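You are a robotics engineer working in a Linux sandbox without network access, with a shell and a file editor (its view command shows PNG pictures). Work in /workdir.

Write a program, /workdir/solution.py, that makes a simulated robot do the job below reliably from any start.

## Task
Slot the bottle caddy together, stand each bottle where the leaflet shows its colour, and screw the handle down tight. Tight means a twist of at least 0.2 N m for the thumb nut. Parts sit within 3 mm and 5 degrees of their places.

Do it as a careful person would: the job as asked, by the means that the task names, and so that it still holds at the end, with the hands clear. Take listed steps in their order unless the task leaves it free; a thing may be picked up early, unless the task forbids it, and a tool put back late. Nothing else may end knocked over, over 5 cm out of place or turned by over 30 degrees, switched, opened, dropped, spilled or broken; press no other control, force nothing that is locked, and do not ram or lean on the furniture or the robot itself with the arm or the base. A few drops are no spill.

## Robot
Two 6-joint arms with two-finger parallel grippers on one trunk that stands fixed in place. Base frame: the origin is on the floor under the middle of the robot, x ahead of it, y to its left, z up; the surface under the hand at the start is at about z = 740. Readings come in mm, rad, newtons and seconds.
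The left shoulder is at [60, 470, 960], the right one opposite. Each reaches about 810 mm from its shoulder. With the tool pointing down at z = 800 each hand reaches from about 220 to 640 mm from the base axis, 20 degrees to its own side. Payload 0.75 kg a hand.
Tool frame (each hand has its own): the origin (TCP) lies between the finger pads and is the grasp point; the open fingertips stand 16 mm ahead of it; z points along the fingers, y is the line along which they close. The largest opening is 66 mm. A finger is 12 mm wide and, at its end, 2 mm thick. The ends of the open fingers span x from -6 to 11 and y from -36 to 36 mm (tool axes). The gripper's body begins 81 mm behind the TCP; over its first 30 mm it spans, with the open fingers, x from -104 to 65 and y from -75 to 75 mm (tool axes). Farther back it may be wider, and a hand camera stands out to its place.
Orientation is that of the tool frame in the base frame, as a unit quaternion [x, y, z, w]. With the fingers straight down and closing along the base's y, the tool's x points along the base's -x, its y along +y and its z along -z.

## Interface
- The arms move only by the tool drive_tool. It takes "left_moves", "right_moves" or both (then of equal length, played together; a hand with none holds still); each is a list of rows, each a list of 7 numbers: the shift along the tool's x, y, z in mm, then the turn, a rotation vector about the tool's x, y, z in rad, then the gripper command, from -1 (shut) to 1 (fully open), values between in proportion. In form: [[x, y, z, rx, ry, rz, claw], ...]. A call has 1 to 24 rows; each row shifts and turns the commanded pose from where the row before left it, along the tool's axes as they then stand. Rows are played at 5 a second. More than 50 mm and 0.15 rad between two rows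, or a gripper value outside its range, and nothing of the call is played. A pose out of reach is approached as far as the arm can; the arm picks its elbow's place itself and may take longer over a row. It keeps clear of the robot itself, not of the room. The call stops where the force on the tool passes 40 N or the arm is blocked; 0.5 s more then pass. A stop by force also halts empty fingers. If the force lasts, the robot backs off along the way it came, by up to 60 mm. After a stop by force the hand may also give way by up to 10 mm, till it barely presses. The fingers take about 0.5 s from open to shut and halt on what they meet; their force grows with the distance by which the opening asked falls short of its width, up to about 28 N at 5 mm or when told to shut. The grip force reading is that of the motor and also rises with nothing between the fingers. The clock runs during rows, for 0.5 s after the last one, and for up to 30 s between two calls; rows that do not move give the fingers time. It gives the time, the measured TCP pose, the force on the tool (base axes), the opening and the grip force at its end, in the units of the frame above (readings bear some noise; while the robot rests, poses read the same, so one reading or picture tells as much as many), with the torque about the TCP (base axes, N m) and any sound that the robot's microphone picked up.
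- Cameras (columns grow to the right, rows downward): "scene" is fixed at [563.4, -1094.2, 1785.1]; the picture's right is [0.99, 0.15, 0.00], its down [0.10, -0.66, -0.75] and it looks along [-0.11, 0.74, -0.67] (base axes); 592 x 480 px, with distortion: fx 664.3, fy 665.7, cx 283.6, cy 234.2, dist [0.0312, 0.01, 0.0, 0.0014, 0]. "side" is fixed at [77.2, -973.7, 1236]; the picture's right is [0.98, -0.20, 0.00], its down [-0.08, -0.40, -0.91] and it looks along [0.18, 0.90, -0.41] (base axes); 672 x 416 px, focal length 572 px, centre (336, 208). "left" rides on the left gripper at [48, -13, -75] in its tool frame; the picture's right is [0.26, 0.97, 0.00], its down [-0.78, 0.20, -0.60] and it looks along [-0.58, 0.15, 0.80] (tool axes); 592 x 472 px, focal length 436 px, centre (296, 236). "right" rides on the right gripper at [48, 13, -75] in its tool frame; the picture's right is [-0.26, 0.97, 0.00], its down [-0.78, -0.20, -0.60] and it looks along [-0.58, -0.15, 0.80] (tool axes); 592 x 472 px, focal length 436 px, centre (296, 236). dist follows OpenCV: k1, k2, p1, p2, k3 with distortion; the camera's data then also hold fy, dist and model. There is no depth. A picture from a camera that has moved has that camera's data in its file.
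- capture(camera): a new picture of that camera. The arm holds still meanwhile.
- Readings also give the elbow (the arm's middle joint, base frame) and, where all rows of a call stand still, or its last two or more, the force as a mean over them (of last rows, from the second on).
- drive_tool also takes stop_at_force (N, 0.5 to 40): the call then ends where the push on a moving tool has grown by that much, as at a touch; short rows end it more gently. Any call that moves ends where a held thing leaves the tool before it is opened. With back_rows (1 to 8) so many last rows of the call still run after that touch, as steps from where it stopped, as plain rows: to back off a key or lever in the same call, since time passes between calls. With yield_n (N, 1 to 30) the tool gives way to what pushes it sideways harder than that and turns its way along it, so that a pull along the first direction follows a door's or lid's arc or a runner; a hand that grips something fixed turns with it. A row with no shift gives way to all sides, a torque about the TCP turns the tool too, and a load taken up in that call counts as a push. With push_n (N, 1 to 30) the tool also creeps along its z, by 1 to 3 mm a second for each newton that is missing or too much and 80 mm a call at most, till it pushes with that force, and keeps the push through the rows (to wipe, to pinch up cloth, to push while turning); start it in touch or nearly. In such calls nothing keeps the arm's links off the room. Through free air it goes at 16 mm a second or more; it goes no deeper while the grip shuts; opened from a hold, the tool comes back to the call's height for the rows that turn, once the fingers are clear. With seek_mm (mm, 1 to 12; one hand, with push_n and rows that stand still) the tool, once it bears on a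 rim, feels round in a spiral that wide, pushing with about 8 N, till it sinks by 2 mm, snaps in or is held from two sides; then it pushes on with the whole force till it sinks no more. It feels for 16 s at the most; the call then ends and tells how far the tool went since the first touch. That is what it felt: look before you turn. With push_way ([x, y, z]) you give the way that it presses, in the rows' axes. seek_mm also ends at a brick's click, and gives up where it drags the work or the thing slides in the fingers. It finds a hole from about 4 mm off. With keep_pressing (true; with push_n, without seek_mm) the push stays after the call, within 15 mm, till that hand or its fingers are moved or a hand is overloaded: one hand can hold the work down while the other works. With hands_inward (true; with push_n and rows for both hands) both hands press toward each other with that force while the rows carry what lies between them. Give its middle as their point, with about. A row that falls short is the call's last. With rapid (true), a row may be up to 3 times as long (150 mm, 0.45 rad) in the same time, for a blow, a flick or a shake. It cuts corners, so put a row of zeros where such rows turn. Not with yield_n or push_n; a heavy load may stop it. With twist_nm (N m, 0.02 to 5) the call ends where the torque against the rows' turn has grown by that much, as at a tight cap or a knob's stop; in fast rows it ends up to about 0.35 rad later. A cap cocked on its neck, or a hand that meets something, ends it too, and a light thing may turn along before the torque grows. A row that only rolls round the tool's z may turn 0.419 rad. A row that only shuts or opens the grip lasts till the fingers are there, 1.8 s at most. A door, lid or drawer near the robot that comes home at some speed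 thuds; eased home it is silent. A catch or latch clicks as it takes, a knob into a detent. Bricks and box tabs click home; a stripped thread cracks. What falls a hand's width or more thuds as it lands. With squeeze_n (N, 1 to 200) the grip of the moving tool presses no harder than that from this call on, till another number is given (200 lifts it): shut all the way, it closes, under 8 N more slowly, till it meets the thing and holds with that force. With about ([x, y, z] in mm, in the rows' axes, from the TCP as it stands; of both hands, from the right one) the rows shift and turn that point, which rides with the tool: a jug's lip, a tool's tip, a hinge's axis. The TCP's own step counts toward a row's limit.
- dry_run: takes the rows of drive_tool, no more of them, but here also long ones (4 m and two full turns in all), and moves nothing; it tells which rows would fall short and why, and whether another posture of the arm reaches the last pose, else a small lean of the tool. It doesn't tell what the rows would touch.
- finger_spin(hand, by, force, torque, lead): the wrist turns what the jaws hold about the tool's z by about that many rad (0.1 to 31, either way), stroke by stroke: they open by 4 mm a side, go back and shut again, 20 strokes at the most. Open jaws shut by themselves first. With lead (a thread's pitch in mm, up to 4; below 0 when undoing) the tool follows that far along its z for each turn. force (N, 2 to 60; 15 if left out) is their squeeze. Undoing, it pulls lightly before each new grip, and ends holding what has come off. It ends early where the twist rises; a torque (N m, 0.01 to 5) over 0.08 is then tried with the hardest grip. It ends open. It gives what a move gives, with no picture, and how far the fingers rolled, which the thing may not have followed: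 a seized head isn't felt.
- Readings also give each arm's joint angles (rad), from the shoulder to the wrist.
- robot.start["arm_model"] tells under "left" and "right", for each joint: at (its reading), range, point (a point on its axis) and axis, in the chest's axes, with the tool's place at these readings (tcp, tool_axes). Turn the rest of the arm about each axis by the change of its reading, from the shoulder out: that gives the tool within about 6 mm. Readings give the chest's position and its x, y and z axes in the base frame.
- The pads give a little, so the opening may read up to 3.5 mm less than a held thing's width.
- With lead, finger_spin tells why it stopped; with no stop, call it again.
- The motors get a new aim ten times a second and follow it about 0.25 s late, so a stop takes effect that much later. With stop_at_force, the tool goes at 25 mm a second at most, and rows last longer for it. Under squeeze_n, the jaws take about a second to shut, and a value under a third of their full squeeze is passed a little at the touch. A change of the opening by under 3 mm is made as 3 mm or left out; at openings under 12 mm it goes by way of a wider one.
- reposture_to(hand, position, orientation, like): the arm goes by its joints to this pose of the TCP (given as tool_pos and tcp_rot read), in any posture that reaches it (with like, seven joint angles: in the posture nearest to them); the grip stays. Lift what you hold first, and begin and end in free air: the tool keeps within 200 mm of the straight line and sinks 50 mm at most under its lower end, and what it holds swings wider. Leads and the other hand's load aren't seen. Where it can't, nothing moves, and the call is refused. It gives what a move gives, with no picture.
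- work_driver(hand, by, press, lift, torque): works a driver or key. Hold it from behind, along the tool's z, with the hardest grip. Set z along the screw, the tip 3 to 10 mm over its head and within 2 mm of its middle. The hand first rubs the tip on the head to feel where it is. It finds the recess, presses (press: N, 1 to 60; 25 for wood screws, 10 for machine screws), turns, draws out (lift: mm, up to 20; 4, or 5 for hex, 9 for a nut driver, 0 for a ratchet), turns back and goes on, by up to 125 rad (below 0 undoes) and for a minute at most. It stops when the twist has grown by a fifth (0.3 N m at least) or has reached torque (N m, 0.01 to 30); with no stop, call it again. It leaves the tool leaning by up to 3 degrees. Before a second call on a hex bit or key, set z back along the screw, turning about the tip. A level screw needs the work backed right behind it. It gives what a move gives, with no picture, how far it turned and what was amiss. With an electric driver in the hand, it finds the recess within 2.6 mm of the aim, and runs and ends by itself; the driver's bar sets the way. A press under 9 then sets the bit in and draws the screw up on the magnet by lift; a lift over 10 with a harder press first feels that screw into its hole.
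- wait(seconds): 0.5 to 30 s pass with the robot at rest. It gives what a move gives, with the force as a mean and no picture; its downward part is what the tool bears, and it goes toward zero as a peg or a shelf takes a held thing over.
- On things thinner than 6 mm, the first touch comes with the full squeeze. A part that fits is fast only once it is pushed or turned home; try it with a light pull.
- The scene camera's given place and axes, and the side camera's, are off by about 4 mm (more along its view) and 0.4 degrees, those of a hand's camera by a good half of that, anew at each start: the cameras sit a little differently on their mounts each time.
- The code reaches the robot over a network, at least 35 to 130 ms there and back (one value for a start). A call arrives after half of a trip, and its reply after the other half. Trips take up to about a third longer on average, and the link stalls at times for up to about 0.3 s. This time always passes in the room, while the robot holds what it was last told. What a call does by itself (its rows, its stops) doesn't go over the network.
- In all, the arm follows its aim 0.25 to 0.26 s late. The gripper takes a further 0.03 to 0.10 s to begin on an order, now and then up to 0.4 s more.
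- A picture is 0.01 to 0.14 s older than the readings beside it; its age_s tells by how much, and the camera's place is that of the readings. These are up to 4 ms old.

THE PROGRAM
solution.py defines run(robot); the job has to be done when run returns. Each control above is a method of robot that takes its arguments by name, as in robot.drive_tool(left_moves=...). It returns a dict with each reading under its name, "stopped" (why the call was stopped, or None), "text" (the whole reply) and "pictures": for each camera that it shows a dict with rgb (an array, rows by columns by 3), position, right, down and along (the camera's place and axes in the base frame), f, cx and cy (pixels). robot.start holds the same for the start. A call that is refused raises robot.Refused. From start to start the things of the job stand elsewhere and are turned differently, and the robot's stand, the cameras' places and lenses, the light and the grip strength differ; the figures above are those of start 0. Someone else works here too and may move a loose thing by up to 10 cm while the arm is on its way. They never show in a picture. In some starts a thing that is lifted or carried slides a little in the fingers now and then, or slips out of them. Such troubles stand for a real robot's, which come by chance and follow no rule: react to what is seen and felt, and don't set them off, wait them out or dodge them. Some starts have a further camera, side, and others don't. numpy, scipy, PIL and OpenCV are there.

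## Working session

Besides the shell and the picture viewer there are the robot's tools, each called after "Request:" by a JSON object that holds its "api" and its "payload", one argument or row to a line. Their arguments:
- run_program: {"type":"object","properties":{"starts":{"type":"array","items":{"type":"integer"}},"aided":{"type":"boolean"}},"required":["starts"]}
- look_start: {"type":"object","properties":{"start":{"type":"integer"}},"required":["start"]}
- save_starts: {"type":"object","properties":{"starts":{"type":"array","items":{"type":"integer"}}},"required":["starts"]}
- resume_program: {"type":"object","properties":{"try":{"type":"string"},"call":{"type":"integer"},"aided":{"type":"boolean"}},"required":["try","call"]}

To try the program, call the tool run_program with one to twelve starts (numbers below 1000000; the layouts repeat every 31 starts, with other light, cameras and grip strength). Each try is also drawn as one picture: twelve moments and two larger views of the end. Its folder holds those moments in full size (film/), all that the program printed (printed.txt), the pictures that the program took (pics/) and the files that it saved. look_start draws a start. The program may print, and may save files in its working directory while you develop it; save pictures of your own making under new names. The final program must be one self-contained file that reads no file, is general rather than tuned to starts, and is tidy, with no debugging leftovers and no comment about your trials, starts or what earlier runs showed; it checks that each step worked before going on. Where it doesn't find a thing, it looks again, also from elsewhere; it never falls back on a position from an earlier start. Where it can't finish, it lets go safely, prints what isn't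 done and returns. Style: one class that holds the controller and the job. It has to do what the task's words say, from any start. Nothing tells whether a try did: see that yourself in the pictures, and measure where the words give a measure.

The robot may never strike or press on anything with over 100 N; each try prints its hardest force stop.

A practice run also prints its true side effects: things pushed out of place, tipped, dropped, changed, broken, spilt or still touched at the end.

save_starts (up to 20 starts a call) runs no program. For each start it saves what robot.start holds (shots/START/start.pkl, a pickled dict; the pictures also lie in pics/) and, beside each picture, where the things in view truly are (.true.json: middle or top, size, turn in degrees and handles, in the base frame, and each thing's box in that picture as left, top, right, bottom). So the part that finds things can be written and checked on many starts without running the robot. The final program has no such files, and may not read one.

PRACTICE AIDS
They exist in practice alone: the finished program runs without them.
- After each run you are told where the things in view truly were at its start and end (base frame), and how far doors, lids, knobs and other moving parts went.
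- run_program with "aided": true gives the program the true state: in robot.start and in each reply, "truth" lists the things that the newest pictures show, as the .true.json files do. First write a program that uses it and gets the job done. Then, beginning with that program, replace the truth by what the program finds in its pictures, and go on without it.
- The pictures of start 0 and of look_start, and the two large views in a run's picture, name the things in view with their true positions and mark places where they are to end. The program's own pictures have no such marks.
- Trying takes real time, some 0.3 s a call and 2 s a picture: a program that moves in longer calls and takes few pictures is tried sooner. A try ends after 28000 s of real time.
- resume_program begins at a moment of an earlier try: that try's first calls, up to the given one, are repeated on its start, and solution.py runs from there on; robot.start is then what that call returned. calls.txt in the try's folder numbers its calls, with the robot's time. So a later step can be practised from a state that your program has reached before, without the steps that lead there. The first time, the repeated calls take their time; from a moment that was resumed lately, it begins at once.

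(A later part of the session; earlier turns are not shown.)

```bash
cd /workdir && sed -n 1,270p src/h_job.py
```

```text
    # ------------------------------------------------------------ handling things

    def reparent(self, thing, parent, spread):
        self.anchor(thing, parent, inv(self.where(parent)) @ self.where(thing), spread)

    def confirm(self, hand, thing):
        """Looks whether a thing is where it was thought to be, and searches for it if it is not."""
        views = [self.look(hand)]
        if thing in views[0].seen or thing.parent in HANDS:
            return thing in views[0].seen
        thing = self.stand if thing.parent is self.stand else thing
        if self.face(hand, [(thing, self.where(thing))], distances=(400, 480), leans=(-20, -5, 10)):
            views.append(self.snap(hand))
        if self.astray(thing) or not self.find(thing, views):
            thing.lost = True
            self.survey()
        return False

    def take_hold(self, hand, thing, grip, how=None):
        """Shuts the fingers on a thing, with a look at it first. False if it has moved or escaped them.

        A handle that escapes them may have rolled over, so it is searched for anew.
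        """
        arm, expected = self.arms[hand], self.where(thing) @ grip
        arm.how, self.venture = how or HANDLING[thing.kind], (hand, expected)
        self.rest(OTHER[hand])
        self.set_claw(hand, arm.how.opening)
        self.travel(hand, expected @ pose(z=-arm.how.back))
        arm.way_out = self.tool(hand)
        self.loosen(thing, 0.2 * self.play(thing))
        if not self.confirm(hand, thing):
            return False
        if norm(step_between(expected, self.where(thing) @ grip) * IN_MM) > 4:
            self.move(hand, self.where(thing) @ grip @ pose(z=13 - arm.how.back))
            self.look(hand)
        if arm.how.opening < arm.how.width + 6:
            self.line_up(hand, thing, grip @ pose(z=-28))
        if self.move(hand, grounded(self.where(thing) @ grip), 10):
            self.set_claw(hand, 0)
            if self.holds(hand):
                return True
        self.snags.append(self.venture)
        self.let_go(hand)
        if thing.kind == "handle" and not thing.parent:
            thing.lost, thing.fell_at = True, thing.local[:3, 3]
            self.survey()
        return False

    def line_up(self, hand, thing, local):
        """Brings the tool along its axis to a pose near a thing, till the fingers are centred there."""
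        for _ in range(4):
            self.move(hand, self.where(thing) @ local @ [pose(z=-12), np.eye(4)], 7)
            self.look(hand)
            if abs(step_between(self.tool(hand), self.where(thing) @ local)[1]) < 0.7:
                break

    def holds(self, hand, give=3.3):
        """Whether the opening fits the thing that is being handled, with the pads giving by so much at most."""
        return self.arms[hand].how.width - give < self.width(hand) < self.arms[hand].how.opening - 3

    def let_go(self, hand):
        """Opens the fingers and takes them clear."""
        arm = self.arms[hand]
        arm.held = None
        self.set_claw(hand, arm.how.opening)
        tool = self.tool(hand)
        self.move(hand, tool @ pose(z=-arm.how.back) if arm.how.axial else raised(tool, RETREAT), 10)

    def attach(self, hand, thing, grip):
        """Notes that a thing is now held; the pads have centred it, and have squared it unless it is a bottle."""
        free = thing.kind in BOTTLES
        off = step_between(grip, inv(self.where(thing)) @ self.tool(hand)) * [1, 0, 1, free, 1, free]
        local = inv(squared(thing.kind, grip) @ step_pose(off))
        self.anchor(thing, hand, local, resting(thing.kind, 0, 0.6 * grip[0, 1]))
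        self.loosen(thing, 0.3 * self.play(thing))
        self.arms[hand].held = thing

    def pick(self, plan):
        """Grips a thing and lifts it, and notes where it can be put back. False if it was not got hold of."""
        hand, arm, thing = plan.hand, self.arms[plan.hand], plan.thing
        if not self.take_hold(hand, thing, plan.grip):
            return False
        tool = self.tool(hand, arm.goal)
        path, local = self.way_off(hand, thing)[1] @ tool, thing.local @ plan.grip @ inv(squared(thing.kind, plan.grip))
        if thing.kind == "nut" or not (thing.parent is self.frame or self.astray(thing)):
            thing.home = spot_for(thing.kind, thing.parent, pose(*(path[-1] - tool)[:2, 3]) @ local)
        self.lift(hand, thing, plan.grip, path)
        return True

    def lift(self, hand, thing, grip, path):
        self.attach(hand, thing, grip)
        self.arms[hand].way_out = path[-1]
        if not self.move(hand, path, 10) and not self.move(hand, path[-1], 10):
            raise RuntimeError(f"the {hand} arm can't lift the {thing.kind}")
        self.watch(hand, [hand])

    def check_load(self, hand):
        arm = self.arms[hand]
        if arm.held and not self.holds(hand, 2 + 0.3 * arm.how.width):
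            thing, arm.held = arm.held, None
            self.reparent(thing, None, 0)
            thing.lost, thing.fell_at, self.venture = True, thing.local[:3, 3], None
            arm.way_out = raised(self.tool(hand), RETREAT)
            raise RuntimeError(f"the {thing.kind} slipped out of the {hand} hand")

    def misfit(self, thing, at):
        """How far a thing's lower ends lie beside and above those of a pose, at the most."""
        ends = np.outer((-1, 1), (0 if thing.shape.round else thing.shape.high[0], 0, 0))
        misses = [carry(inv(at @ turn) @ self.where(thing), ends) - ends for turn in (np.eye(4), pose(yaw=np.pi))]
        miss = min(misses, key=norm)
        return norm(miss[:, :2], axis=1).max(), miss[:, 2].max()

    def jostle_frame(self, shift):
        self.loosen(self.frame, np.diag(np.square([shift, shift, 0, 0, 0, shift / 100])))

    def watch(self, hand, hands, slip=0.1):
        """Looks at a held thing, which may have shifted in the fingers, with some hands."""
        self.check_load(hand)
        self.loosen(self.arms[hand].held, slip * self.play(self.arms[hand].held))
        self.jostle_frame(0.3)
        for each in hands:
            self.look(each)

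    def approach(self, hand, seat):
        """Carries a held thing to above a seat, and gives the turn in which it is to go in."""
        thing = self.arms[hand].held
        self.rest(OTHER[hand])
        for _, turn in self.ways(hand, thing, inv(thing.local), seat, 60, self.tool(hand), 8)[:5]:
            self.venture = (hand, self.where(seat) @ turn @ inv(thing.local))
            if self.try_travel(hand, raised(self.venture[1], seat.entry)):
                self.arms[hand].way_out = self.tool(hand)
                return turn
        raise RuntimeError(f"the {hand} arm can't bring the {thing.kind} to its place")

    def lower(self, hand, seat, turn, stops, hands):
        """Takes a held thing down from stop to stop, and back up by one where it catches.

        Each stop is come to from above, also to aim anew, as the joints' friction is then always the same.
        """
        thing, index, aims, at = self.arms[hand].held, 0, 0, turn
        for _ in range(30):
            if seat.parent and seat.parent.misses > 1:
                raise RuntimeError(f"the {seat.parent.kind} is not where it was")
            height, allowed = stops[index]
            path = [grounded(raised(self.where(seat) @ at, height or -3) @ inv(thing.local))]
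            q = inverse(self.arms[hand].root, path[0])
            if self.room(hand, q, self.obstacles([thing]), 0, self.width(hand)) < -3:
                raise RuntimeError(f"the {thing.kind} has shifted too far in the fingers")
            if height and (self.tool(hand) - path[0])[2, 3] < 5:
                path.insert(0, raised(path[0], 10))
            if not self.move(hand, path, 7, np.zeros(3)):
                raise RuntimeError(f"the {hand} arm was stopped")
            self.watch(hand, hands)
            beside, above = self.misfit(thing, raised(self.where(seat) @ at, height))
            if index and above > (5.5 if height else allowed):
                index, aims = index - 1, 0
                at = pose(*self.rng.normal(0, 0.3 * stops[index][1], 2)) @ turn
                self.loosen(thing, 4 * self.play(thing))
            elif height == 0:
                return
            else:
                self.trim(hand)
                index, aims = (index, aims + 1) if beside > allowed and aims < 4 else (index + 1, 0)
        raise RuntimeError(f"the {thing.kind} does not go into its place")

    def leave(self, hand, seat, turn, hands):
        """Lets go of a thing that rests in a seat, and tells whether it is seen there."""
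        thing, at = self.arms[hand].held, self.where(seat) @ turn
        at[:2, 3] = self.where(thing)[:2, 3]
        self.anchor(thing, None, at, 0)
        self.reparent(thing, seat.parent, 0)
        self.loosen(thing, 0.5 * self.play(thing))
        self.let_go(hand)
        return any([thing in self.look(each).seen for each in hands])

    def deliver(self, hand, seat):
        """Carries a held thing to a seat and leaves it there; where it has to fit, the other hand watches."""
        thing, hands = self.arms[hand].held, [hand]
        turn = self.approach(hand, seat)
        if seat.parent:
            at, root = self.where(seat) @ turn, self.arms[hand].root
            beside = arm_parts(hand, root, inverse(root, at @ inv(thing.local)), self.width(hand))
            sights = [(thing, raised(at, seat.stops[0][0])), (thing, at), (seat.parent, self.where(seat.parent))]
            if self.face(OTHER[hand], sights, beside=beside):
                hands.insert(0, OTHER[hand])
            self.watch(hand, hands, 0.1 if thing.shape.round else 4)
        self.lower(hand, seat, turn, seat.stops, hands)
        if thing.kind == "nut" and seat.parent:
            self.arms[hand].held = None
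            self.anchor(thing, self.frame, seat.local, resting("nut", 0.3, 0))
            return self.screw(hand, thing)
        return (self.centre if thing.kind in BOTTLES and seat.parent else self.leave)(hand, seat, turn, hands)

    def centre(self, hand, seat, turn, hands):
        """Leaves a bottle in its cell, and sets it anew till it stands in the middle. Tells whether it does.

        It is measured better when it stands free than when it is held, so each new aim allows for the difference.
        """
        thing, choice, misses = self.arms[hand].held, grips(seat.kind), []
        tools = (choice.turns[:, None] @ choice.tools).reshape(-1, 4, 4)
        grip = min(tools, key=lambda tool: stride(tool, inv(thing.local)))
        for allowed in (1.3, 1.3, 1.3, 1.4, 1.5, 1.6, 1.8, 2):
            if misses:
                self.move(hand, self.where(thing) @ grip, 10)
                self.set_claw(hand, 0)
                self.attach(hand, thing, grip)
                aim = np.sum(misses[1:], 0) / (len(misses) - 0.8) + np.zeros(2)
                self.lower(hand, seat, pose(*aim.clip(-3, 3)) @ turn, seat.stops[-2:], hands)
            held = inv(self.where(seat)) @ self.where(thing)
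            if not self.leave(hand, seat, turn, hands):
                break
            if self.misfit(thing, self.where(seat))[0] < allowed:
                return True
            misses.append((held - inv(self.where(seat)) @ self.where(thing))[:2, 3])
        return False

    def regrip(self, hand, nut, aside=0):
        """Opens the fingers, turns them back, and shuts them on a nut on its stud, off its axis by aside."""
        self.set_claw(hand, HANDLING["nut"].opening)
        self.move(hand, raised(self.tool(hand), 7), 10)
        self.roll(hand, -STROKE)
        self.jostle_frame(1)
        if nut not in self.look(hand).seen and nut.misses > 1:
            raise RuntimeError("the nut is not seen on its stud")
        at, grip = self.where(nut), grips("nut").tools[0]
        self.move(hand, at @ pose(yaw=heading(inv(at) @ self.tool(hand)) - heading(grip)) @ grip @ pose(aside), 10)
        self.set_claw(hand, 0)
        if self.width(hand) < HANDLING["nut"].width / 2:
            raise RuntimeError("the fingers miss the nut on its stud")

    def twist(self, hand):
        """Turns a gripped nut on in small steps while the pads stay on it, and gives the greatest twist read."""
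        width, most = self.width(hand), 0
        for _ in range(13):
            self.roll(hand, self.arms[hand].goal[5] + 0.05, 0.03)
            most = max(most, abs(self.reading[f"{hand}_moment"][2]))
            if most >= FIRM or self.width(hand) < width - 1.5:
                break
        return most

    def run_down(self, hand, nut):
        """Turns a nut that is gripped on its stud stroke by stroke till it is down, and gives the twist on it."""
        for _ in range(14):
            start = self.joints(hand)[5]
            free = self.roll(hand, STROKE, twist_nm=0.1)
            sunk = (self.joints(hand)[5] - start) * PITCH / (2 * np.pi)
            nut.local = raised(nut.local, max(-sunk, HANDLE_TOP - nut.local[2, 3]))
            self.loosen(nut, np.diag([0, 0, 0.5, 0, 0, 0]))
            self.regrip(hand, nut)
            twist = 0 if free else self.twist(hand)
            if twist > SNUG:
                return twist
        raise RuntimeError("the nut does not run down")

    def screw(self, hand, nut):
        """Screws a gripped nut down, lets go of it, and tells whether it is down and tight.

        Where the pads slip too soon, they grip off its middle, so that their edges catch in the knurl.
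        """
        self.rest(OTHER[hand])
        twist = self.run_down(hand, nut)
        for aside in (0, 0, 1.5, 2.5, 2, 3):
            if twist < FIRM:
                self.regrip(hand, nut, aside)
                twist = max(twist, self.twist(hand))
        self.let_go(hand)
        return nut in self.look(hand).seen and nut.local[2, 3] < HANDLE_TOP + 2 and twist > TIGHT

    def park(self, thing, seats, keep_out=()):
```

```bash
cd /workdir && sed -n 271,526p src/h_job.py
```

```text
        """Moves a thing to a free place on the table, if it can; a bottle that bars the way to it goes first."""
        for _ in range(4):
            plan, spot = self.choose_spot(thing, seats, keep_out)
            if plan is None:
                at, root = self.where(thing) @ pose(z=HANDLING[thing.kind].pinch), self.arms[self.nearer(thing)].root
                far = outreach(root, at) - 5 if thing.kind in BOTTLES and not lies(at) else np.inf
                before = pose(*60 * unit((root - at)[:2, 3])) @ at
                bars = [other for other in self.loose(*BOTTLES) if outreach(before, self.where(other)) < 150
                        and outreach(root, self.where(other)) < far and not lies(other.local)]
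                if not any(self.park(other, self.open_seats(other.kind), [*keep_out, (thing.shape, before, 130)])
                           for other in sorted(bars, key=lambda other: outreach(before, self.where(other)))):
                    break
            elif self.pick(plan):
                self.deliver(plan.hand, spot)
                return True
        return False

    def stand_up(self, thing):
        """Tips a fallen bottle up by its cap, which pivots between the pads, or draws it to where that can be done."""
        at = self.where(thing)
        plan = self.choose_rearing(thing, at, 22) or self.choose_haul(thing, at) or self.choose_rearing(thing, at, 60)
        if plan and self.take_hold(plan.hand, thing, inv(at) @ plan.tools[0], plan.how):
            shift = self.where(thing) @ inv(at)
            self.move(plan.hand, shift @ plan.tools[1:], 10, np.zeros(3))
            end = shift @ plan.end if lies(plan.end) else pose(*(shift @ plan.end)[:2, 3], TABLE)
            self.anchor(thing, None, end, resting(thing.kind, 10, 0.15, end))
            self.let_go(plan.hand)
            self.confirm(plan.hand, thing)

    def hand_over(self, giver, seat):
        """Passes a board or the handle on its way to a seat to the other hand, and gives the one that then holds it."""
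        taker, thing = OTHER[giver], self.arms[giver].held
        self.arms[giver].how = pinching(self.arms[giver].how.width)
        at, grip = self.choose_meeting(giver, seat)
        if at is None:
            raise RuntimeError(f"the {giver} hand can't pass the {thing.kind} on")
        self.rest(taker)
        self.travel(giver, at @ inv(thing.local))
        self.watch(giver, [giver, taker] if self.face(taker, [(thing, at)]) else [giver], 4)
        if not self.take_hold(taker, thing, grip, pinching(HANDLING[thing.kind].width)):
            return giver
        self.attach(taker, thing, grip)
        self.let_go(giver)
        self.watch(taker, [taker, giver])
        return taker

    def bring(self, hand, seat):
        """Delivers a held thing, by way of the other hand if it is held amiss for that."""
        thing = self.arms[hand].held
        for _ in range(5):
            grip = inv(thing.local)
            if thing.kind in ROUND or (abs(grip[2, 1]) < 0.5 and self.ways(hand, thing, grip, seat, 60)):
                self.arms[hand].how = HANDLING[thing.kind]
                return self.deliver(hand, seat)
            hand = self.hand_over(hand, seat)
        raise RuntimeError(f"no hand gets a good grip on the {thing.kind}")

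    def retrieve(self, thing):
        """Picks up a board that has gone astray and seats it, or the handle and lays it flat on the table."""
        if self.face(self.nearer(thing), [(thing, self.where(thing))]):
            self.look(self.nearer(thing))
        if thing.kind == "handle":
            thing.home = self.refuge(thing)
        hand, grip, how = self.choose_stray_grip(thing)
        if hand and self.take_hold(hand, thing, grip, how):
            self.lift(hand, thing, grip, [raised(self.tool(hand), 75)])
            seat = self.next_seat(thing.kind) if thing.kind in BOARDS else thing.home
            if self.bring(hand, seat):
                self.tick_off(thing, seat)

    def tick_off(self, thing, seat):
        if (np.array(self.misfit(thing, self.where(seat))) < (2.5, 2)).all():
            seat.thing = thing

    def next_seat(self, kind):
        return max(self.open_seats(kind), key=lambda seat: self.where(seat)[0, 3])

    def open_seats(self, *kinds):
        return [seat for seat in self.seats if seat.kind in kinds and seat.thing is None]

    def in_the_way(self, frames, sites):
        """The zone that the frame needs on its way through some poses and at some sites, and the things in it."""
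        zone = [(shape_of("berth"), at, gap) for poses, gap in ((frames, 25), (sites, ELBOW_ROOM + 10)) for at in poses]
        things = []
        for thing in self.loose(*BOTTLES) + self.loose("handle", "nut"):
            gaps, need = self.berth_gaps(thing, frames), ELBOW_ROOM * (thing.kind in BOTTLES)
            if gaps.min() < min(gaps[0] - 3, 20) or self.berth_gaps(thing, sites).min() < need:
                things.append(thing)
        return zone, things

    def drag(self, hand, grip, path):
        """Pulls the frame along by one wall, then looks where it has got to."""
        if not self.take_hold(hand, self.frame, grip):
            return
        arm, tools = self.arms[hand], self.where(self.frame) @ inv(path[0]) @ path @ grip
        self.follow(hand, [inverse(arm.root, tool) for tool in tools], 4 * unit((tools[-1] - tools[0])[:3, 3]))
        arm.goal, arm.way = self.joints(hand), np.zeros(6)
        self.follow(hand, [self.true_joints(hand)], np.zeros(3))
        at = self.tool(hand) @ inv(grip)
        self.anchor(self.frame, None, pose(*at[:2, 3], TABLE, heading(at)), resting("frame", 8, 0.08))
        self.let_go(hand)
        self.look(hand)
        if self.face(hand, [(self.frame, self.where(self.frame))], distances=(340, 420)):
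            self.confirm(hand, self.frame)

    def draw_out_stand(self):
        """Slides the stand a little away from the robot, by one of its boards, if another is too near to be taken."""
        at, boards = self.where(self.stand), [thing for thing in self.known(*BOARDS) if thing.parent is self.stand]
        way = np.clip([245 - self.where(thing)[0, 3] for thing in boards], 0, 30).max(initial=0)
        if way < 15 or self.stand_moved or not self.has_room(self.stand, pose(way + 15) @ at):
            return
        plans = [self.choose([thing], spot_for(thing.kind, None, pose(way) @ self.where(thing))) for thing in boards]
        plan = min(filter(None, plans), key=lambda plan: plan.cost + abs(plan.thing.local[1, 3]) / 20, default=None)
        if plan and self.take_hold(plan.hand, plan.thing, plan.grip):
            before, self.stand_moved = self.tool(plan.hand), True
            self.move(plan.hand, pose(way) @ before, 5, np.zeros(3))
            self.stand.local = pose(*(self.tool(plan.hand) - before)[:2, 3]) @ self.stand.local
            self.loosen(self.stand, self.play(self.stand))
            self.let_go(plan.hand)
            self.confirm(plan.hand, self.stand)

    def foresee(self, terrain, later, drags):
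        """The poses through which the frame goes by some drags and in the later stages, and where it is worked on."""
        frames, sites = [self.where(self.frame)], []
        for stage in (*later, None):
            frames += [at for _, path in drags for at in path[2::2]]
            sites.append(frames[-1])
            drags = next(iter(drag_plans(terrain, *stage, frames[-1])), []) if stage else []
        return np.array(frames), np.array(sites)

    def make_workplace(self):
        """Brings the frame to where the arms reach the next seats to be filled, and clears the table round it."""
        self.draw_out_stand()
        terrain = self.terrain()
        stage, *later = self.stage_charts(terrain)
        for count in range(14):
            for drags in (*drag_plans(terrain, *stage, self.where(self.frame), 2 + count / 2), []):
                hold = drags and self.choose_drag(*drags[0], self.in_the_way(*self.foresee(terrain, [], drags))[1])
                if hold:
                    break
            frames, sites = self.foresee(terrain, later, drags)
            (zone, things), self.site = self.in_the_way(frames, sites), sites[-1]
            for thing in things:
                self.park(thing, self.open_seats(thing.kind), zone)
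            if not drags:
                return
            hold = self.choose_drag(*drags[0], [])
            if hold:
                self.drag(*hold, drags[0][1])

    def fill(self, seat):
        """One attempt to get a part into a seat, by way of the table where that is much easier."""
        inside = [thing for thing in self.loose() if thing.parent is self.frame and self.at_seat(thing, seat)]
        things, around = inside or self.loose(seat.kind), [(shape_of("berth"), self.where(self.frame), 45)]
        if not things:
            raise RuntimeError(f"can't find the {seat.kind}")
        plan = self.choose(things, seat) if things[0].kind == seat.kind else None
        if plan is None or seat.kind not in BOARDS:
            thing = plan.thing if plan else min(things, key=lambda thing: outreach(self.where(thing), self.where(seat)))
            least = self.ease(seat.kind, self.where(seat), seat).min()
            if plan is None or (plan.cost > least + 11 and not thing.home):
                if self.park(thing, [seat] if thing.kind == seat.kind else self.open_seats(thing.kind), around):
                    return
                plan = plan and self.choose(things, seat)
        if plan is None:
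            raise RuntimeError(f"no hand can take the {seat.kind} to its place")
        if inside and seat.kind == "nut":
            done = self.take_hold(plan.hand, plan.thing, plan.grip) and self.screw(plan.hand, plan.thing)
        else:
            done = self.pick(plan) and self.deliver(plan.hand, seat)
        if done:
            self.tick_off(plan.thing, seat)

    def fallen(self, thing):
        return lies(thing.local) and not thing.lost if thing.kind in BOTTLES else self.astray(thing)

    def tidy(self):
        """Searches for bottles that are no longer seen, and picks up what has fallen, where there is room."""
        if any(thing.misses > 2 and not thing.parent for thing in self.known(*BOTTLES)):
            self.survey()
        for thing in filter(self.fallen, self.known() * 4):
            (self.stand_up if thing.kind in BOTTLES else self.retrieve)(thing)

    def due(self, kinds):
        """The next of some kinds in the leaflet's order. A board or bottle that can't be got at waits for its like."""
        kinds = list(filter(self.open_seats, kinds))
        ready = [kind for kind in kinds if kind in (*BOARDS, *BOTTLES) and not all(map(self.fallen, self.loose(kind)))]
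        return (ready or kinds)[0]

    def assemble(self):
        """Fills the open seats stage by stage."""
        self.tidy()
        for kinds in STAGES:
            settled = any(thing.parent for thing in self.known(*BOTTLES)) or any(map(self.astray, self.known(*BOARDS)))
            if self.open_seats(*kinds) and not settled:
                self.make_workplace()
                self.tidy()
            tried = []
            while self.open_seats(*kinds):
                kind = self.due(kinds)
                if tried.count(kind) == 8:
                    raise RuntimeError(f"the {kind} is not in its place")
                tried.append(kind)
                self.fill(self.next_seat(kind))
                self.tidy()

    def recover(self):
        """Notes where something has failed, takes the hands out, and puts back what one of them still holds."""
        if self.venture:
            self.snags.append(self.venture)
        for hand, arm in self.arms.items():
            if self.load(hand) > 1 and outreach(arm.root, self.tool(hand)) > arm.reach - 25:
                arm.reach -= 20
            if arm.way_out is not None:
                self.set_claw(hand, 0 if arm.held else arm.how.opening)
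                self.move(hand, pose_of(self.tool(hand)[:3, :3], arm.way_out[:3, 3]), 10)
        for hand, arm in self.arms.items():
            if arm.held:
                self.bring(hand, arm.held.home)
        self.venture = None

    def withdraw(self, hand):
        """Lowers what a hand still holds till it bears on something, lets go, and takes the hand clear."""
        thing = self.arms[hand].held
        if thing:
            self.move(hand, raised(self.tool(hand), TABLE - self.where(thing)[2, 3]), 5, np.zeros(3), stop_at_force=15)
            self.let_go(hand)
        self.rest(hand)

    def attempt(self, step, *arguments):
        """Tells whether a step went through, and prints the trouble if it didn't."""
        try:
            step(*arguments)
        except (RuntimeError, self.robot.Refused) as trouble:
            print(f"Trouble: {trouble}")
            return False
        return True

    def work(self):
        """Does the job. After a trouble it looks anew and goes on, till several troubles come with no progress."""
        setbacks, left = [], None
        while left != [] and setbacks.count(left) < 5:
            if self.attempt(self.recover) and self.attempt(self.survey, not setbacks):
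                self.seats = self.seats or self.make_seats()
                self.attempt(self.assemble)
            left = [seat.kind for seat in self.open_seats(*HANDLING)] if self.seats else ["all parts"]
            setbacks.append(left)
        if left:
            self.attempt(self.recover)
        for hand in HANDS * 2:
            self.attempt(self.withdraw, hand)
        print(f"Not in place: {', '.join(left)}." if left else "The caddy is assembled, filled and screwed tight.")


def run(robot):
    Caddy(robot).work()
```

```bash
cd /workdir && cat dev/mk.py dev/res.py; ls dev; cat /tmp/sh.py; head -c 1800 dev/m_bd.py; cat dev/ed.py
```

```text
"""mk.py [extra.py ...]: builds solution.py from src plus dev extras"""
import os,sys
src=''.join(open('/workdir/src/'+f).read() for f in sorted(os.listdir('/workdir/src')) if f.endswith('.py'))
for f in sys.argv[1:]: src+='\n\n'+open('/workdir/dev/'+f).read()
compile(src,'solution','exec');open('/workdir/solution.py','w').write(src);print(len(src.splitlines()),'lines')
"""res.py run (lookindex|statefile) main.py|code : builds solution.py that resumes from a frozen state"""
import sys,glob,pickle,base64,zlib,subprocess,os
d=glob.glob(f'/workdir/runs/{sys.argv[1]}*')[0];f=open(d+'/looks.pkl','rb');start=pickle.load(f)
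if sys.argv[2].isdigit():
    for i in range(int(sys.argv[2])+1): l=pickle.load(f)
    state,call=l['state'],l['call']-1
else:
    n=glob.glob(d+f'/state_{sys.argv[2]}*')[0];state=open(n,'rb').read();call=int(os.path.basename(n).split('_')[1])
code=open(sys.argv[3]).read() if sys.argv[3].endswith('.py') else 'def GO(c):\n    '+sys.argv[3].replace('\\n','\n    ')
start.pop('truth',None)
open('/workdir/dev/m_res.py','w').write(f"RESUME=({base64.b64encode(pickle.dumps(start))!r},{base64.b64encode(state)!r},{call})\n{code}\nMAIN=GO\n")
subprocess.run(['python','/workdir/dev/mk.py','dbg.py','m_res.py']);print('resume',os.path.basename(d),'call',call)
all.sh
an1.py
an2.py
an3.py
an4.py
an5.py
an6.py
an7.py
base0.py
bo.py
body.pkl
brief.sh
bs.py
bt.py
col.pkl
col.py
cover.py
crop.py
dbg.py
dims.py
dz.py
e_motion.old
ed.py
endcheck.py
f2.py
f3.py
fake.py
fb.py
fc.py
fd.py
fd.sh
fit1.pkl
fit1.py
fit2.pkl
fit2.py
fitb.py
fitn.py
front.pkl
geo0.py
hl0.py
hl1.py
hl2.py
hl_bad0.pkl
hl_bad1.pkl
keep
lay.py
leaf.pkl
lg.sh
lk.py
m0.pkl
m1.pkl
m2.pkl
m4.pkl
m5.pkl
m6.pkl
m_351.py
m_b.py
m_bd.py
m_drop.py
m_n.py
m_p.py
m_q.py
m_res.py
m_survey.py
mk.py
off.py
p1.py
p2.py
p3.py
p4.py
p5.py
p6.py
p7.py
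p8.py
p_body.py
p_lift.py
py
rect.py
res.py
resc.py
s1.py
s2.py
sheet.py
solution_v7.py
solution_v8.py
solution_v9.py
src_bak1
src_bak2
src_bak3
src_bak4
src_bak5
src_bak6
src_bak7
src_bak8
src_bak9
st.py
stress.py
t1.py
t10.py
t11.py
t12.py
t13.py
t14.py
t15.py
t16.py
t17.py
t18.py
t19.py
t2.py
t20.py
t3.pkl
t3.py
t4.pkl
t4.py
t5.py
t6.py
t7.py
t8.py
t9.py
tab.py
tabs
tb0.py
tb1.py
tb2.py
top.py
tr.py
truth.pkl
wd.py
import cv2,sys,numpy as np
d=sys.argv[1];ims=[]
import glob
for n in sys.argv[3:]:
    f=glob.glob(f'/workdir/runs/{d}*/pics/{n}_*.png')[0];im=cv2.rotate(cv2.imread(f),cv2.ROTATE_180);im=cv2.resize(im,None,fx=0.75,fy=0.75);cv2.putText(im,f.split('/')[-1],(5,20),0,0.6,(0,255,255),2);ims.append(im)
c=int(sys.argv[2])
while len(ims)%c: ims.append(ims[0]*0)
cv2.imwrite('/workdir/view/a.png',np.vstack([np.hstack(ims[i:i+c]) for i in range(0,len(ims),c)]))
def drop_on_way(c, hand, seat, part):
    arm = c.arms[hand]; thing = arm.held
    turn = (c.ways(hand, thing, inv(thing.local), seat, 90, c.tool(hand), 8) or [(0, np.eye(4))])[0][1]
    goal = inverse(arm.root, raised(c.where(seat) @ turn @ inv(thing.local), seat.entry))
    path = c.route(hand, goal, 22) or c.route(hand, goal, 10)
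    if path:
        qs = [a + p * (b - a) for a, b in zip(path, path[1:]) for p in eased(c.span(hand, a, b) / 18)]
        n = max(1, int(part * len(qs))); c.follow(hand, qs[:n])
        arm.claw = 0.3; c.follow(hand, qs[n - 1:n + 3])
    print('DROP', thing.kind, f'{part:.2f}', c.where(thing)[:3, 3].round()); c.say('DROP', thing.kind)
    c.set_claw(hand, HANDLING[thing.kind].width + 14); c.set_claw(hand, 0); c.check_load(hand)
DROPPED = set()
STAGES = (("middle", "side"), ("cross",), (*BOTTLES,))
def approach(c, hand, seat):
    thing = c.arms[hand].held
    if seat.parent is c.frame and thing.kind in BOTTLES and thing.slot not in DROPPED:
        DROPPED.add(thing.slot); drop_on_way(c, hand, seat, np.random.default_rng(c.robot.n).uniform(0.05, 0.6))
    return Caddy.approach(c, hand, seat)
def assemble(c):
    Caddy.assemble(c)
    for seat in c.open_seats('handle', 'nut'): seat.kind = 'none'
HAULED = set()
def choose_rearing(c, thing, at, limit):
    p = Caddy.choose_rearing(c, thing, at, limit)
    if limit == 30:
        print('  lies', thing.kind, carry(at, BELLY)[:2].round(), round(neck_heading(at) / DEG), p and round(p.cost))
        if thing.slot not in HAULED: HAULED.add(thing.slot); return None
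    return p
def choose_haul(c, thing, at):
    p = Caddy.choose_haul(c, thing, at); print('  haul', p and (carry(p.end, BELLY)[:2].round(), round(neck_heading(p.end) / DEG))); return p
Debug.approach, Debug.assemble, Debug.choose_rearingimport os
os.chdir('/workdir')
A,B,C,D,E,F,G,H=sorted('src/'+f for f in os.listdir('src') if f.endswith('.py'))
def sub(f,a,b,n=1):
    s=open(f).read();assert a in s,(f,a);open(f,'w').write(s.replace(a,b,n))
def between(f,a,b,new):
    s=open(f).read();i=s.index(a);j=s.index(b,i) if b else len(s);open(f,'w').write(s[:i]+new+s[j:])
```

```bash
cd /workdir && ls runs/064_start338/pics | tail -50 | tr '\n' ' '; echo; ls runs/064_start340/pics | grep png | tr '\n' ' ' | sed 's/.png//g' | cut -c1-3000; cat runs/064_start338/pics/$(ls runs/064_start338/pics | grep json | tail -1)
```

```text
686_left.json 686_left.png 688_right.json 688_right.png 689_left.json 689_left.png 691_right.json 691_right.png 692_left.json 692_left.png 694_right.json 694_right.png 695_left.json 695_left.png 697_right.json 697_right.png 698_left.json 698_left.png 700_right.json 700_right.png 701_left.json 701_left.png 703_right.json 703_right.png 704_left.json 704_left.png 706_right.json 706_right.png 707_left.json 707_left.png 709_right.json 709_right.png 710_left.json 710_left.png 712_right.json 712_right.png 713_left.json 713_left.png 715_right.json 715_right.png 716_left.json 716_left.png 718_right.json 718_right.png 719_left.json 719_left.png 721_right.json 721_right.png 722_left.json 722_left.png 
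000_left 000_right 000_scene 000_side 006_left 008_left 011_left 013_left 016_left 018_left 021_left 024_right 027_right 029_right 031_right 035_right 037_right 040_right 044_right 049_right 056_right 058_right 062_right 066_right 071_right 077_right 079_right 083_right 088_left 093_left 099_left 101_left 104_left 109_right 117_right 122_right 126_right 130_right 135_right 137_right 141_right 145_left 153_left 157_left 160_left 168_left 171_left 175_left 179_left 185_right 186_left 188_right 189_left 191_right 192_left 194_right 195_left 197_right 198_left 201_right 202_left 205_right 206_left 210_left 215_left 219_right 220_left 222_right 223_left 225_right 226_left 229_right 230_left 232_right 233_left 235_right 236_left 239_right 240_left 244_left 248_left 258_left 260_left 262_left 264_left 266_left 268_left 270_left 273_left 275_left 277_left 279_left 282_right 284_right 286_right 289_right 291_right 293_right 295_right 297_right 299_right 301_right 304_right 306_left 312_left 314_left 318_left 324_left 325_right 329_right 331_right 336_right 337_left 344_left 345_right 347_left 348_right 350_left 351_right 353_left 354_right 356_left 357_right 359_left 361_right 363_left 364_right 366_left 367_right 369_left 370_right 373_left 374_right 380_left 384_left 389_right 390_left 392_right 393_left 395_right 396_left 398_right 399_left 402_right 403_left 405_right 406_left 408_right 409_left 411_right 412_left 414_right 415_left 417_right 418_left 420_right 421_left 423_right 424_left 426_right 427_left 429_right 430_left 432_right 433_left 436_right 437_left 443_left 444_right 447_right 452_right 453_left 461_right 462_left 466_left 471_left 472_right 480_right 481_left 483_right 484_left 486_right 487_left 489_right 490_left 493_right 494_left 498_left 500_left 503_left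 505_left 508_left 510_left 512_left 515_right 517_right 519_right 521_right 523_right 525_right 527_right 532_left 536_left 540_right 541_left 543_right 544_left 546_right 547_left 549_right 550_left 552_right 553_left 555_right 556_left 558_right 559_left 562_right 563_left 565_right 566_left 568_right 569_left 571_right 572_left 574_right 575_left 577_right 578_left 580_right 581_left 583_right 584_left 586_right 587_left 595_right 596_left 598_right 599_left 601_right 602_left 604_right 605_left 607_right 608_left 610_right 611_left 613_right 614_left 616_right 617_left 620_right 621_left 625_left 627_left 629_left 631_left 633_left 635_left 638_left 641_right 643_right 645_right 647_right 649_right 651_right 653_right 657_left 661_left 667_right 668_left 670_right 671_left 673_right 674_left 676_right 677_left 679_right 680_left 682_right 683_left 685_right 686_left 688_right 689_left 691_right 692_left 694_right 695_left 697_right 698_left 700_right 701_left 709_right 710_left 712_right 713_left 715_right 716_left 718_right 719_left 721_right 722_left 724_right 725_left 727_right 728_left 731_right 732_left 736_left 738_left 740_left 742_left 745_left 747_left 749_left 752_r
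{"position": [372.2, 112.5, 925.9], "right": [0.9465, -0.261, -0.1894], "down": [0.1542, -0.1499, 0.9766], "along": [-0.2834, -0.9536, -0.1016], "f": 436.2, "cx": 296.0, "cy": 236.0, "age_s": 0.023}
```

```bash
cd /workdir && ls runs/064_start338/pics | grep png | tail -62 | tr '\n' ' ' | sed 's/.png//g'; echo; wc dev/dbg.py; cat dev/dbg.py; python /tmp/sh.py 064_start340 4 244 248 258 260 262 264 266 268
```

```text
607_right 609_left 610_right 612_left 613_right 615_left 616_right 618_left 619_right 622_left 623_right 625_left 626_right 629_left 630_right 633_right 637_right 643_left 644_right 646_left 647_right 650_left 651_right 653_left 654_right 656_left 657_right 659_left 660_right 663_left 664_right 670_left 672_left 676_left 681_right 682_left 685_right 686_left 688_right 689_left 691_right 692_left 694_right 695_left 697_right 698_left 700_right 701_left 703_right 704_left 706_right 707_left 709_right 710_left 712_right 713_left 715_right 716_left 718_right 719_left 721_right 722_left 
  96  817 6989 dev/dbg.py
import pickle, io, time, zlib, base64, traceback
np.set_printoptions(precision=1, suppress=True, linewidth=200, legacy='1.25')
KINDS = ("frame", "stand", "leaflet", *BOARDS, *BOTTLES, "handle", "nut")
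class Pk(pickle.Pickler):
    def persistent_id(s, o):
        if isinstance(o, SimpleNamespace) and hasattr(o, 'planes'): return [k for k in KINDS if shape_of(k) is o][0]
class Un(pickle.Unpickler):
    def persistent_load(s, k): return shape_of(k)
def freeze(c):
    b = io.BytesIO(); d = {k: v for k, v in vars(c).items() if k in ('rng', 'covariance', 'arms', 'things', 'frame', 'stand', 'leaflet', 'cells', 'table', 'site', 'seats', 'snags', 'venture', 'stand_moved')}
    d['reading'] = {k: v for k, v in c.reading.items() if k not in ('pictures', 'arm_model', 'truth')}
    Pk(b).dump(d); return zlib.compress(b.getvalue())
def thaw(c, b): vars(c).update(Un(io.BytesIO(zlib.decompress(b))).load())
class Spy:
    def __init__(s, robot):
        s.robot, s.start, s.Refused, s.n, s.out, s.pic, s.truth = robot, robot.start, robot.Refused, 0, open('log.txt', 'w'), None, None
    def say(s, *a): print(f'[{s.n}]', *a, file=s.out, flush=True)
    def __getattr__(s, name):
        def call(**k):
            r = getattr(s.robot, name)(**k); s.n += 1
            if name == 'capture': s.pic = r['pictures'][k['camera']]; s.truth = r.get('truth')
            else:
                h = k.get('hand') or ('left' if 'left_moves' in k else 'right')
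                extra = [l for l in r['text'].split('\n') if not l.startswith(('left_', 'right_', 't:', 'chest', 'left joints', 'right joints', 'stops so', 'stopped in'))]
                s.say('   ', name[:6], h[0], len(k.get(h + '_moves', [])), {a: b for a, b in k.items() if a not in ('left_moves', 'right_moves', 'hand', 'position', 'orientation', 'like')} or '',
                      f"t{r['t']:.0f}", np.array(r[h + '_tool_pos']), 'F', np.array(r[h + '_contact_force']), 'Mz', r[h + '_moment'][2], 'g', r[h + '_grip_force'], 'w', r[h + '_width'], 'STOP ' + str(r['stopped']) if r['stopped'] else '', ' | '.join(extra)[:400])
            return r
        return call
class Debug(Caddy):
    def __init__(s, robot):
        robot = Spy(robot)
        if RESUME: now = robot.start; robot.start = pickle.loads(base64.b64decode(RESUME[0])); robot.n = RESUME[2]
        Caddy.__init__(s, robot)
        if RESUME: thaw(s, base64.b64decode(RESUME[1])); s.reading = {**s.reading, **now}
        s.say = s.robot.say; s.looks = open('looks.pkl', 'wb'); s.count = 0; s.notes = []
        pickle.dump({k: v for k, v in robot.start.items() if k != 'pictures'} | {'pictures': {h: {**p, 'rgb': p['rgb'][:, :, :0]} for h, p in robot.start['pictures'].items() if h in HANDS}}, s.looks)
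    def drive(s, hand, aims, *p, **k):
        q0 = s.joints(hand); ok = Caddy.drive(s, hand, aims, *p, **k); a = s.arms[hand]
        with open('moves.pkl', 'ab') as f: pickle.dump(dict(call=s.robot.n, hand=hand, q0=q0, q=s.joints(hand), cmd=np.array([inverse(shoulder(hand), x) for x in aims]), goal=a.goal, way=a.way, lag=a.lag, held=a.held and a.held.kind, ok=ok, F=s.reading[hand + '_contact_force'], push=s.pushing), f)
        return ok
    pushing = 'claw'
    def follow(s, hand, path, push=None, **k):
        s.pushing = push; r = Caddy.follow(s, hand, path, push, **k); s.pushing = 'claw'; return r
    def snap(s, hand):
        state = freeze(s); v = Caddy.snap(s, hand); p = s.robot.pic
        pickle.dump(dict(hand=hand, call=s.robot.n, state=state, truth=s.robot.truth, pic={**p, 'rgb': cv2.imencode('.png', p['rgb'])[1]}), s.looks); s.looks.flush()
        v.number = s.count; s.count += 1; return v
    def look(s, hand):
        before = {t.slot: s.where(t) for t in s.known()}; s.notes = []; v = Caddy.look(s, hand); held = [a.held for a in s.arms.values() if a.held]
        s.say(f'  look#{v.number} {hand[0]}', ' '.join(s.notes), '| moved', [f"{t.kind[:3]}{step_between(before[t.slot], s.where(t)) * IN_MM}" for t in s.known() if t.slot in before and (t in held or norm(step_between(before[t.slot], s.where(t)) * IN_MM) > 2.5)]); return v
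    def compare(s, v, t, *a, **k):
        r = Caddy.compare(s, v, t, *a, **k)
        if r and (s.last is None or r.fit > s.last.fit): s.last = r
        return r
    last = None
    def study(s, v, t):
        s.last = None; ok = Caddy.study(s, v, t)
        if s.last and (s.last.count > 40 or ok): s.notes.append(f"{'' if ok else '!'}{t.kind[:3]}{100 * s.last.fit:.0f}/{100 * s.last.colour:.0f}")
        return ok
    def misfit(s, t, at):
        r = Caddy.misfit(s, t, at); s.say('  misfit', t.kind, f'h{at[2, 3] - 740:.0f}', np.array(r), f'tilt {tilt(s.where(t)) / DEG:.1f}'); return r
def traced(name):
    def method(s, *a, **k):
        def show(x):
            if hasattr(x, 'grip'): return f"{x.thing.kind}{x.thing.slot} {x.hand} lean{np.degrees(np.arcsin(np.clip(norm(x.grip[:2, 2]), 0, 1))):.0f} cost{x.cost:.0f} at{s.where(x.thing)[:2, 3]}"
            if hasattr(x, 'kind'): return f"{x.kind}{s.where(x)[:3, 3] if x.local is not None else ''}"
            return x if isinstance(x, str) else ''
        s.say(name.upper(), *map(show, a))
        if name in ('recover', 'fill', 'park', 'drag', 'screw', 'deliver', 'make_workplace', 'centre', 'retrieve', 'hand_over'): open(f'state_{s.robot.n}_{name}.bin', 'wb').write(freeze(s))
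        try: r = getattr(Caddy, name)(s, *a, **k)
        except RuntimeError as e: s.say(name, 'RAISED', e); raise
        if name == 'twist': TW.append(r)
        if r is not None: s.say(name, '->', r)
        return r
    if hasattr(Caddy, name): setattr(Debug, name, method)
for name in ('survey', 'fill', 'park', 'pick', 'deliver', 'drag', 'stand_up', 'find', 'screw', 'make_workplace', 'centre', 'recover', 'twist', 'draw_out_stand', 'retrieve', 'hand_over', 'bring', 'take_hold'): traced(name)
def report(c):
    c.robot.capture(camera='scene'); T = c.robot.truth
    out = []
    for seat in c.seats:
        if seat.thing and seat.kind in BOTTLES:
            e = (seat.thing.local - seat.local)[:2, 3]; x = f'{e[0]:.1f},{e[1]:.1f}'
            if T:
                f = [t for t in T if 'frame' in t['name']][0]; F = pose(*f['centre'][:2], 740, heading(c.where(c.frame)) + wrap(f['yaw'] * DEG - heading(c.where(c.frame)), np.pi))
                d = min(((carry(inv(F), t['centre']) - seat.local[:3, 3])[:2] for t in T if seat.kind in t['name']), key=norm, default=[99, 99]); x += f'|{d[0]:.1f},{d[1]:.1f}'
            out.append(x)
    print('bottles', '  '.join(out), 'twists', TW)
TW = []
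def run(robot):
    c = Debug(robot); t0 = time.process_time()
    try: MAIN(c)
    except Exception as e: t = '/'.join(f'{f.name}:{f.lineno}' for f in traceback.extract_tb(e.__traceback__)[2:] if f.name != 'method') + ' ' + repr(e); print(t); c.say(t)
    finally:
        open('state_end.bin', 'wb').write(freeze(c)); report(c); print('calls', c.robot.n, 'looks', c.count, 'cpu', round(time.process_time() - t0))
MAIN = lambda c: c.work()
RESUME = None
```

View /workdir/view/a.png

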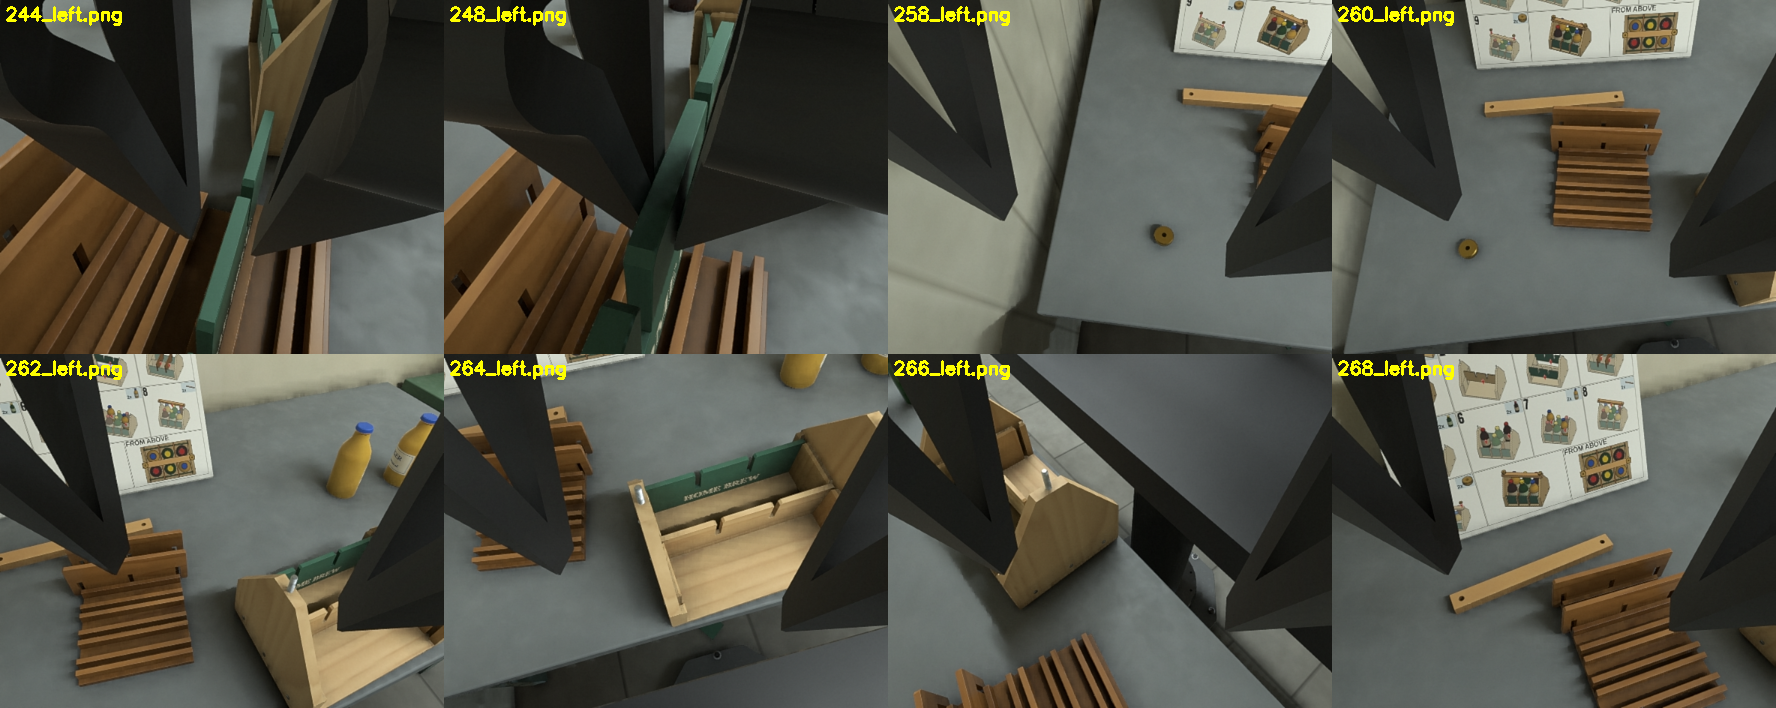

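```bash
cd /workdir && python /tmp/sh.py 064_start338 4 676 681 682 685 686 697 698 709 710 718 721 722
```

```text
(no output)
```

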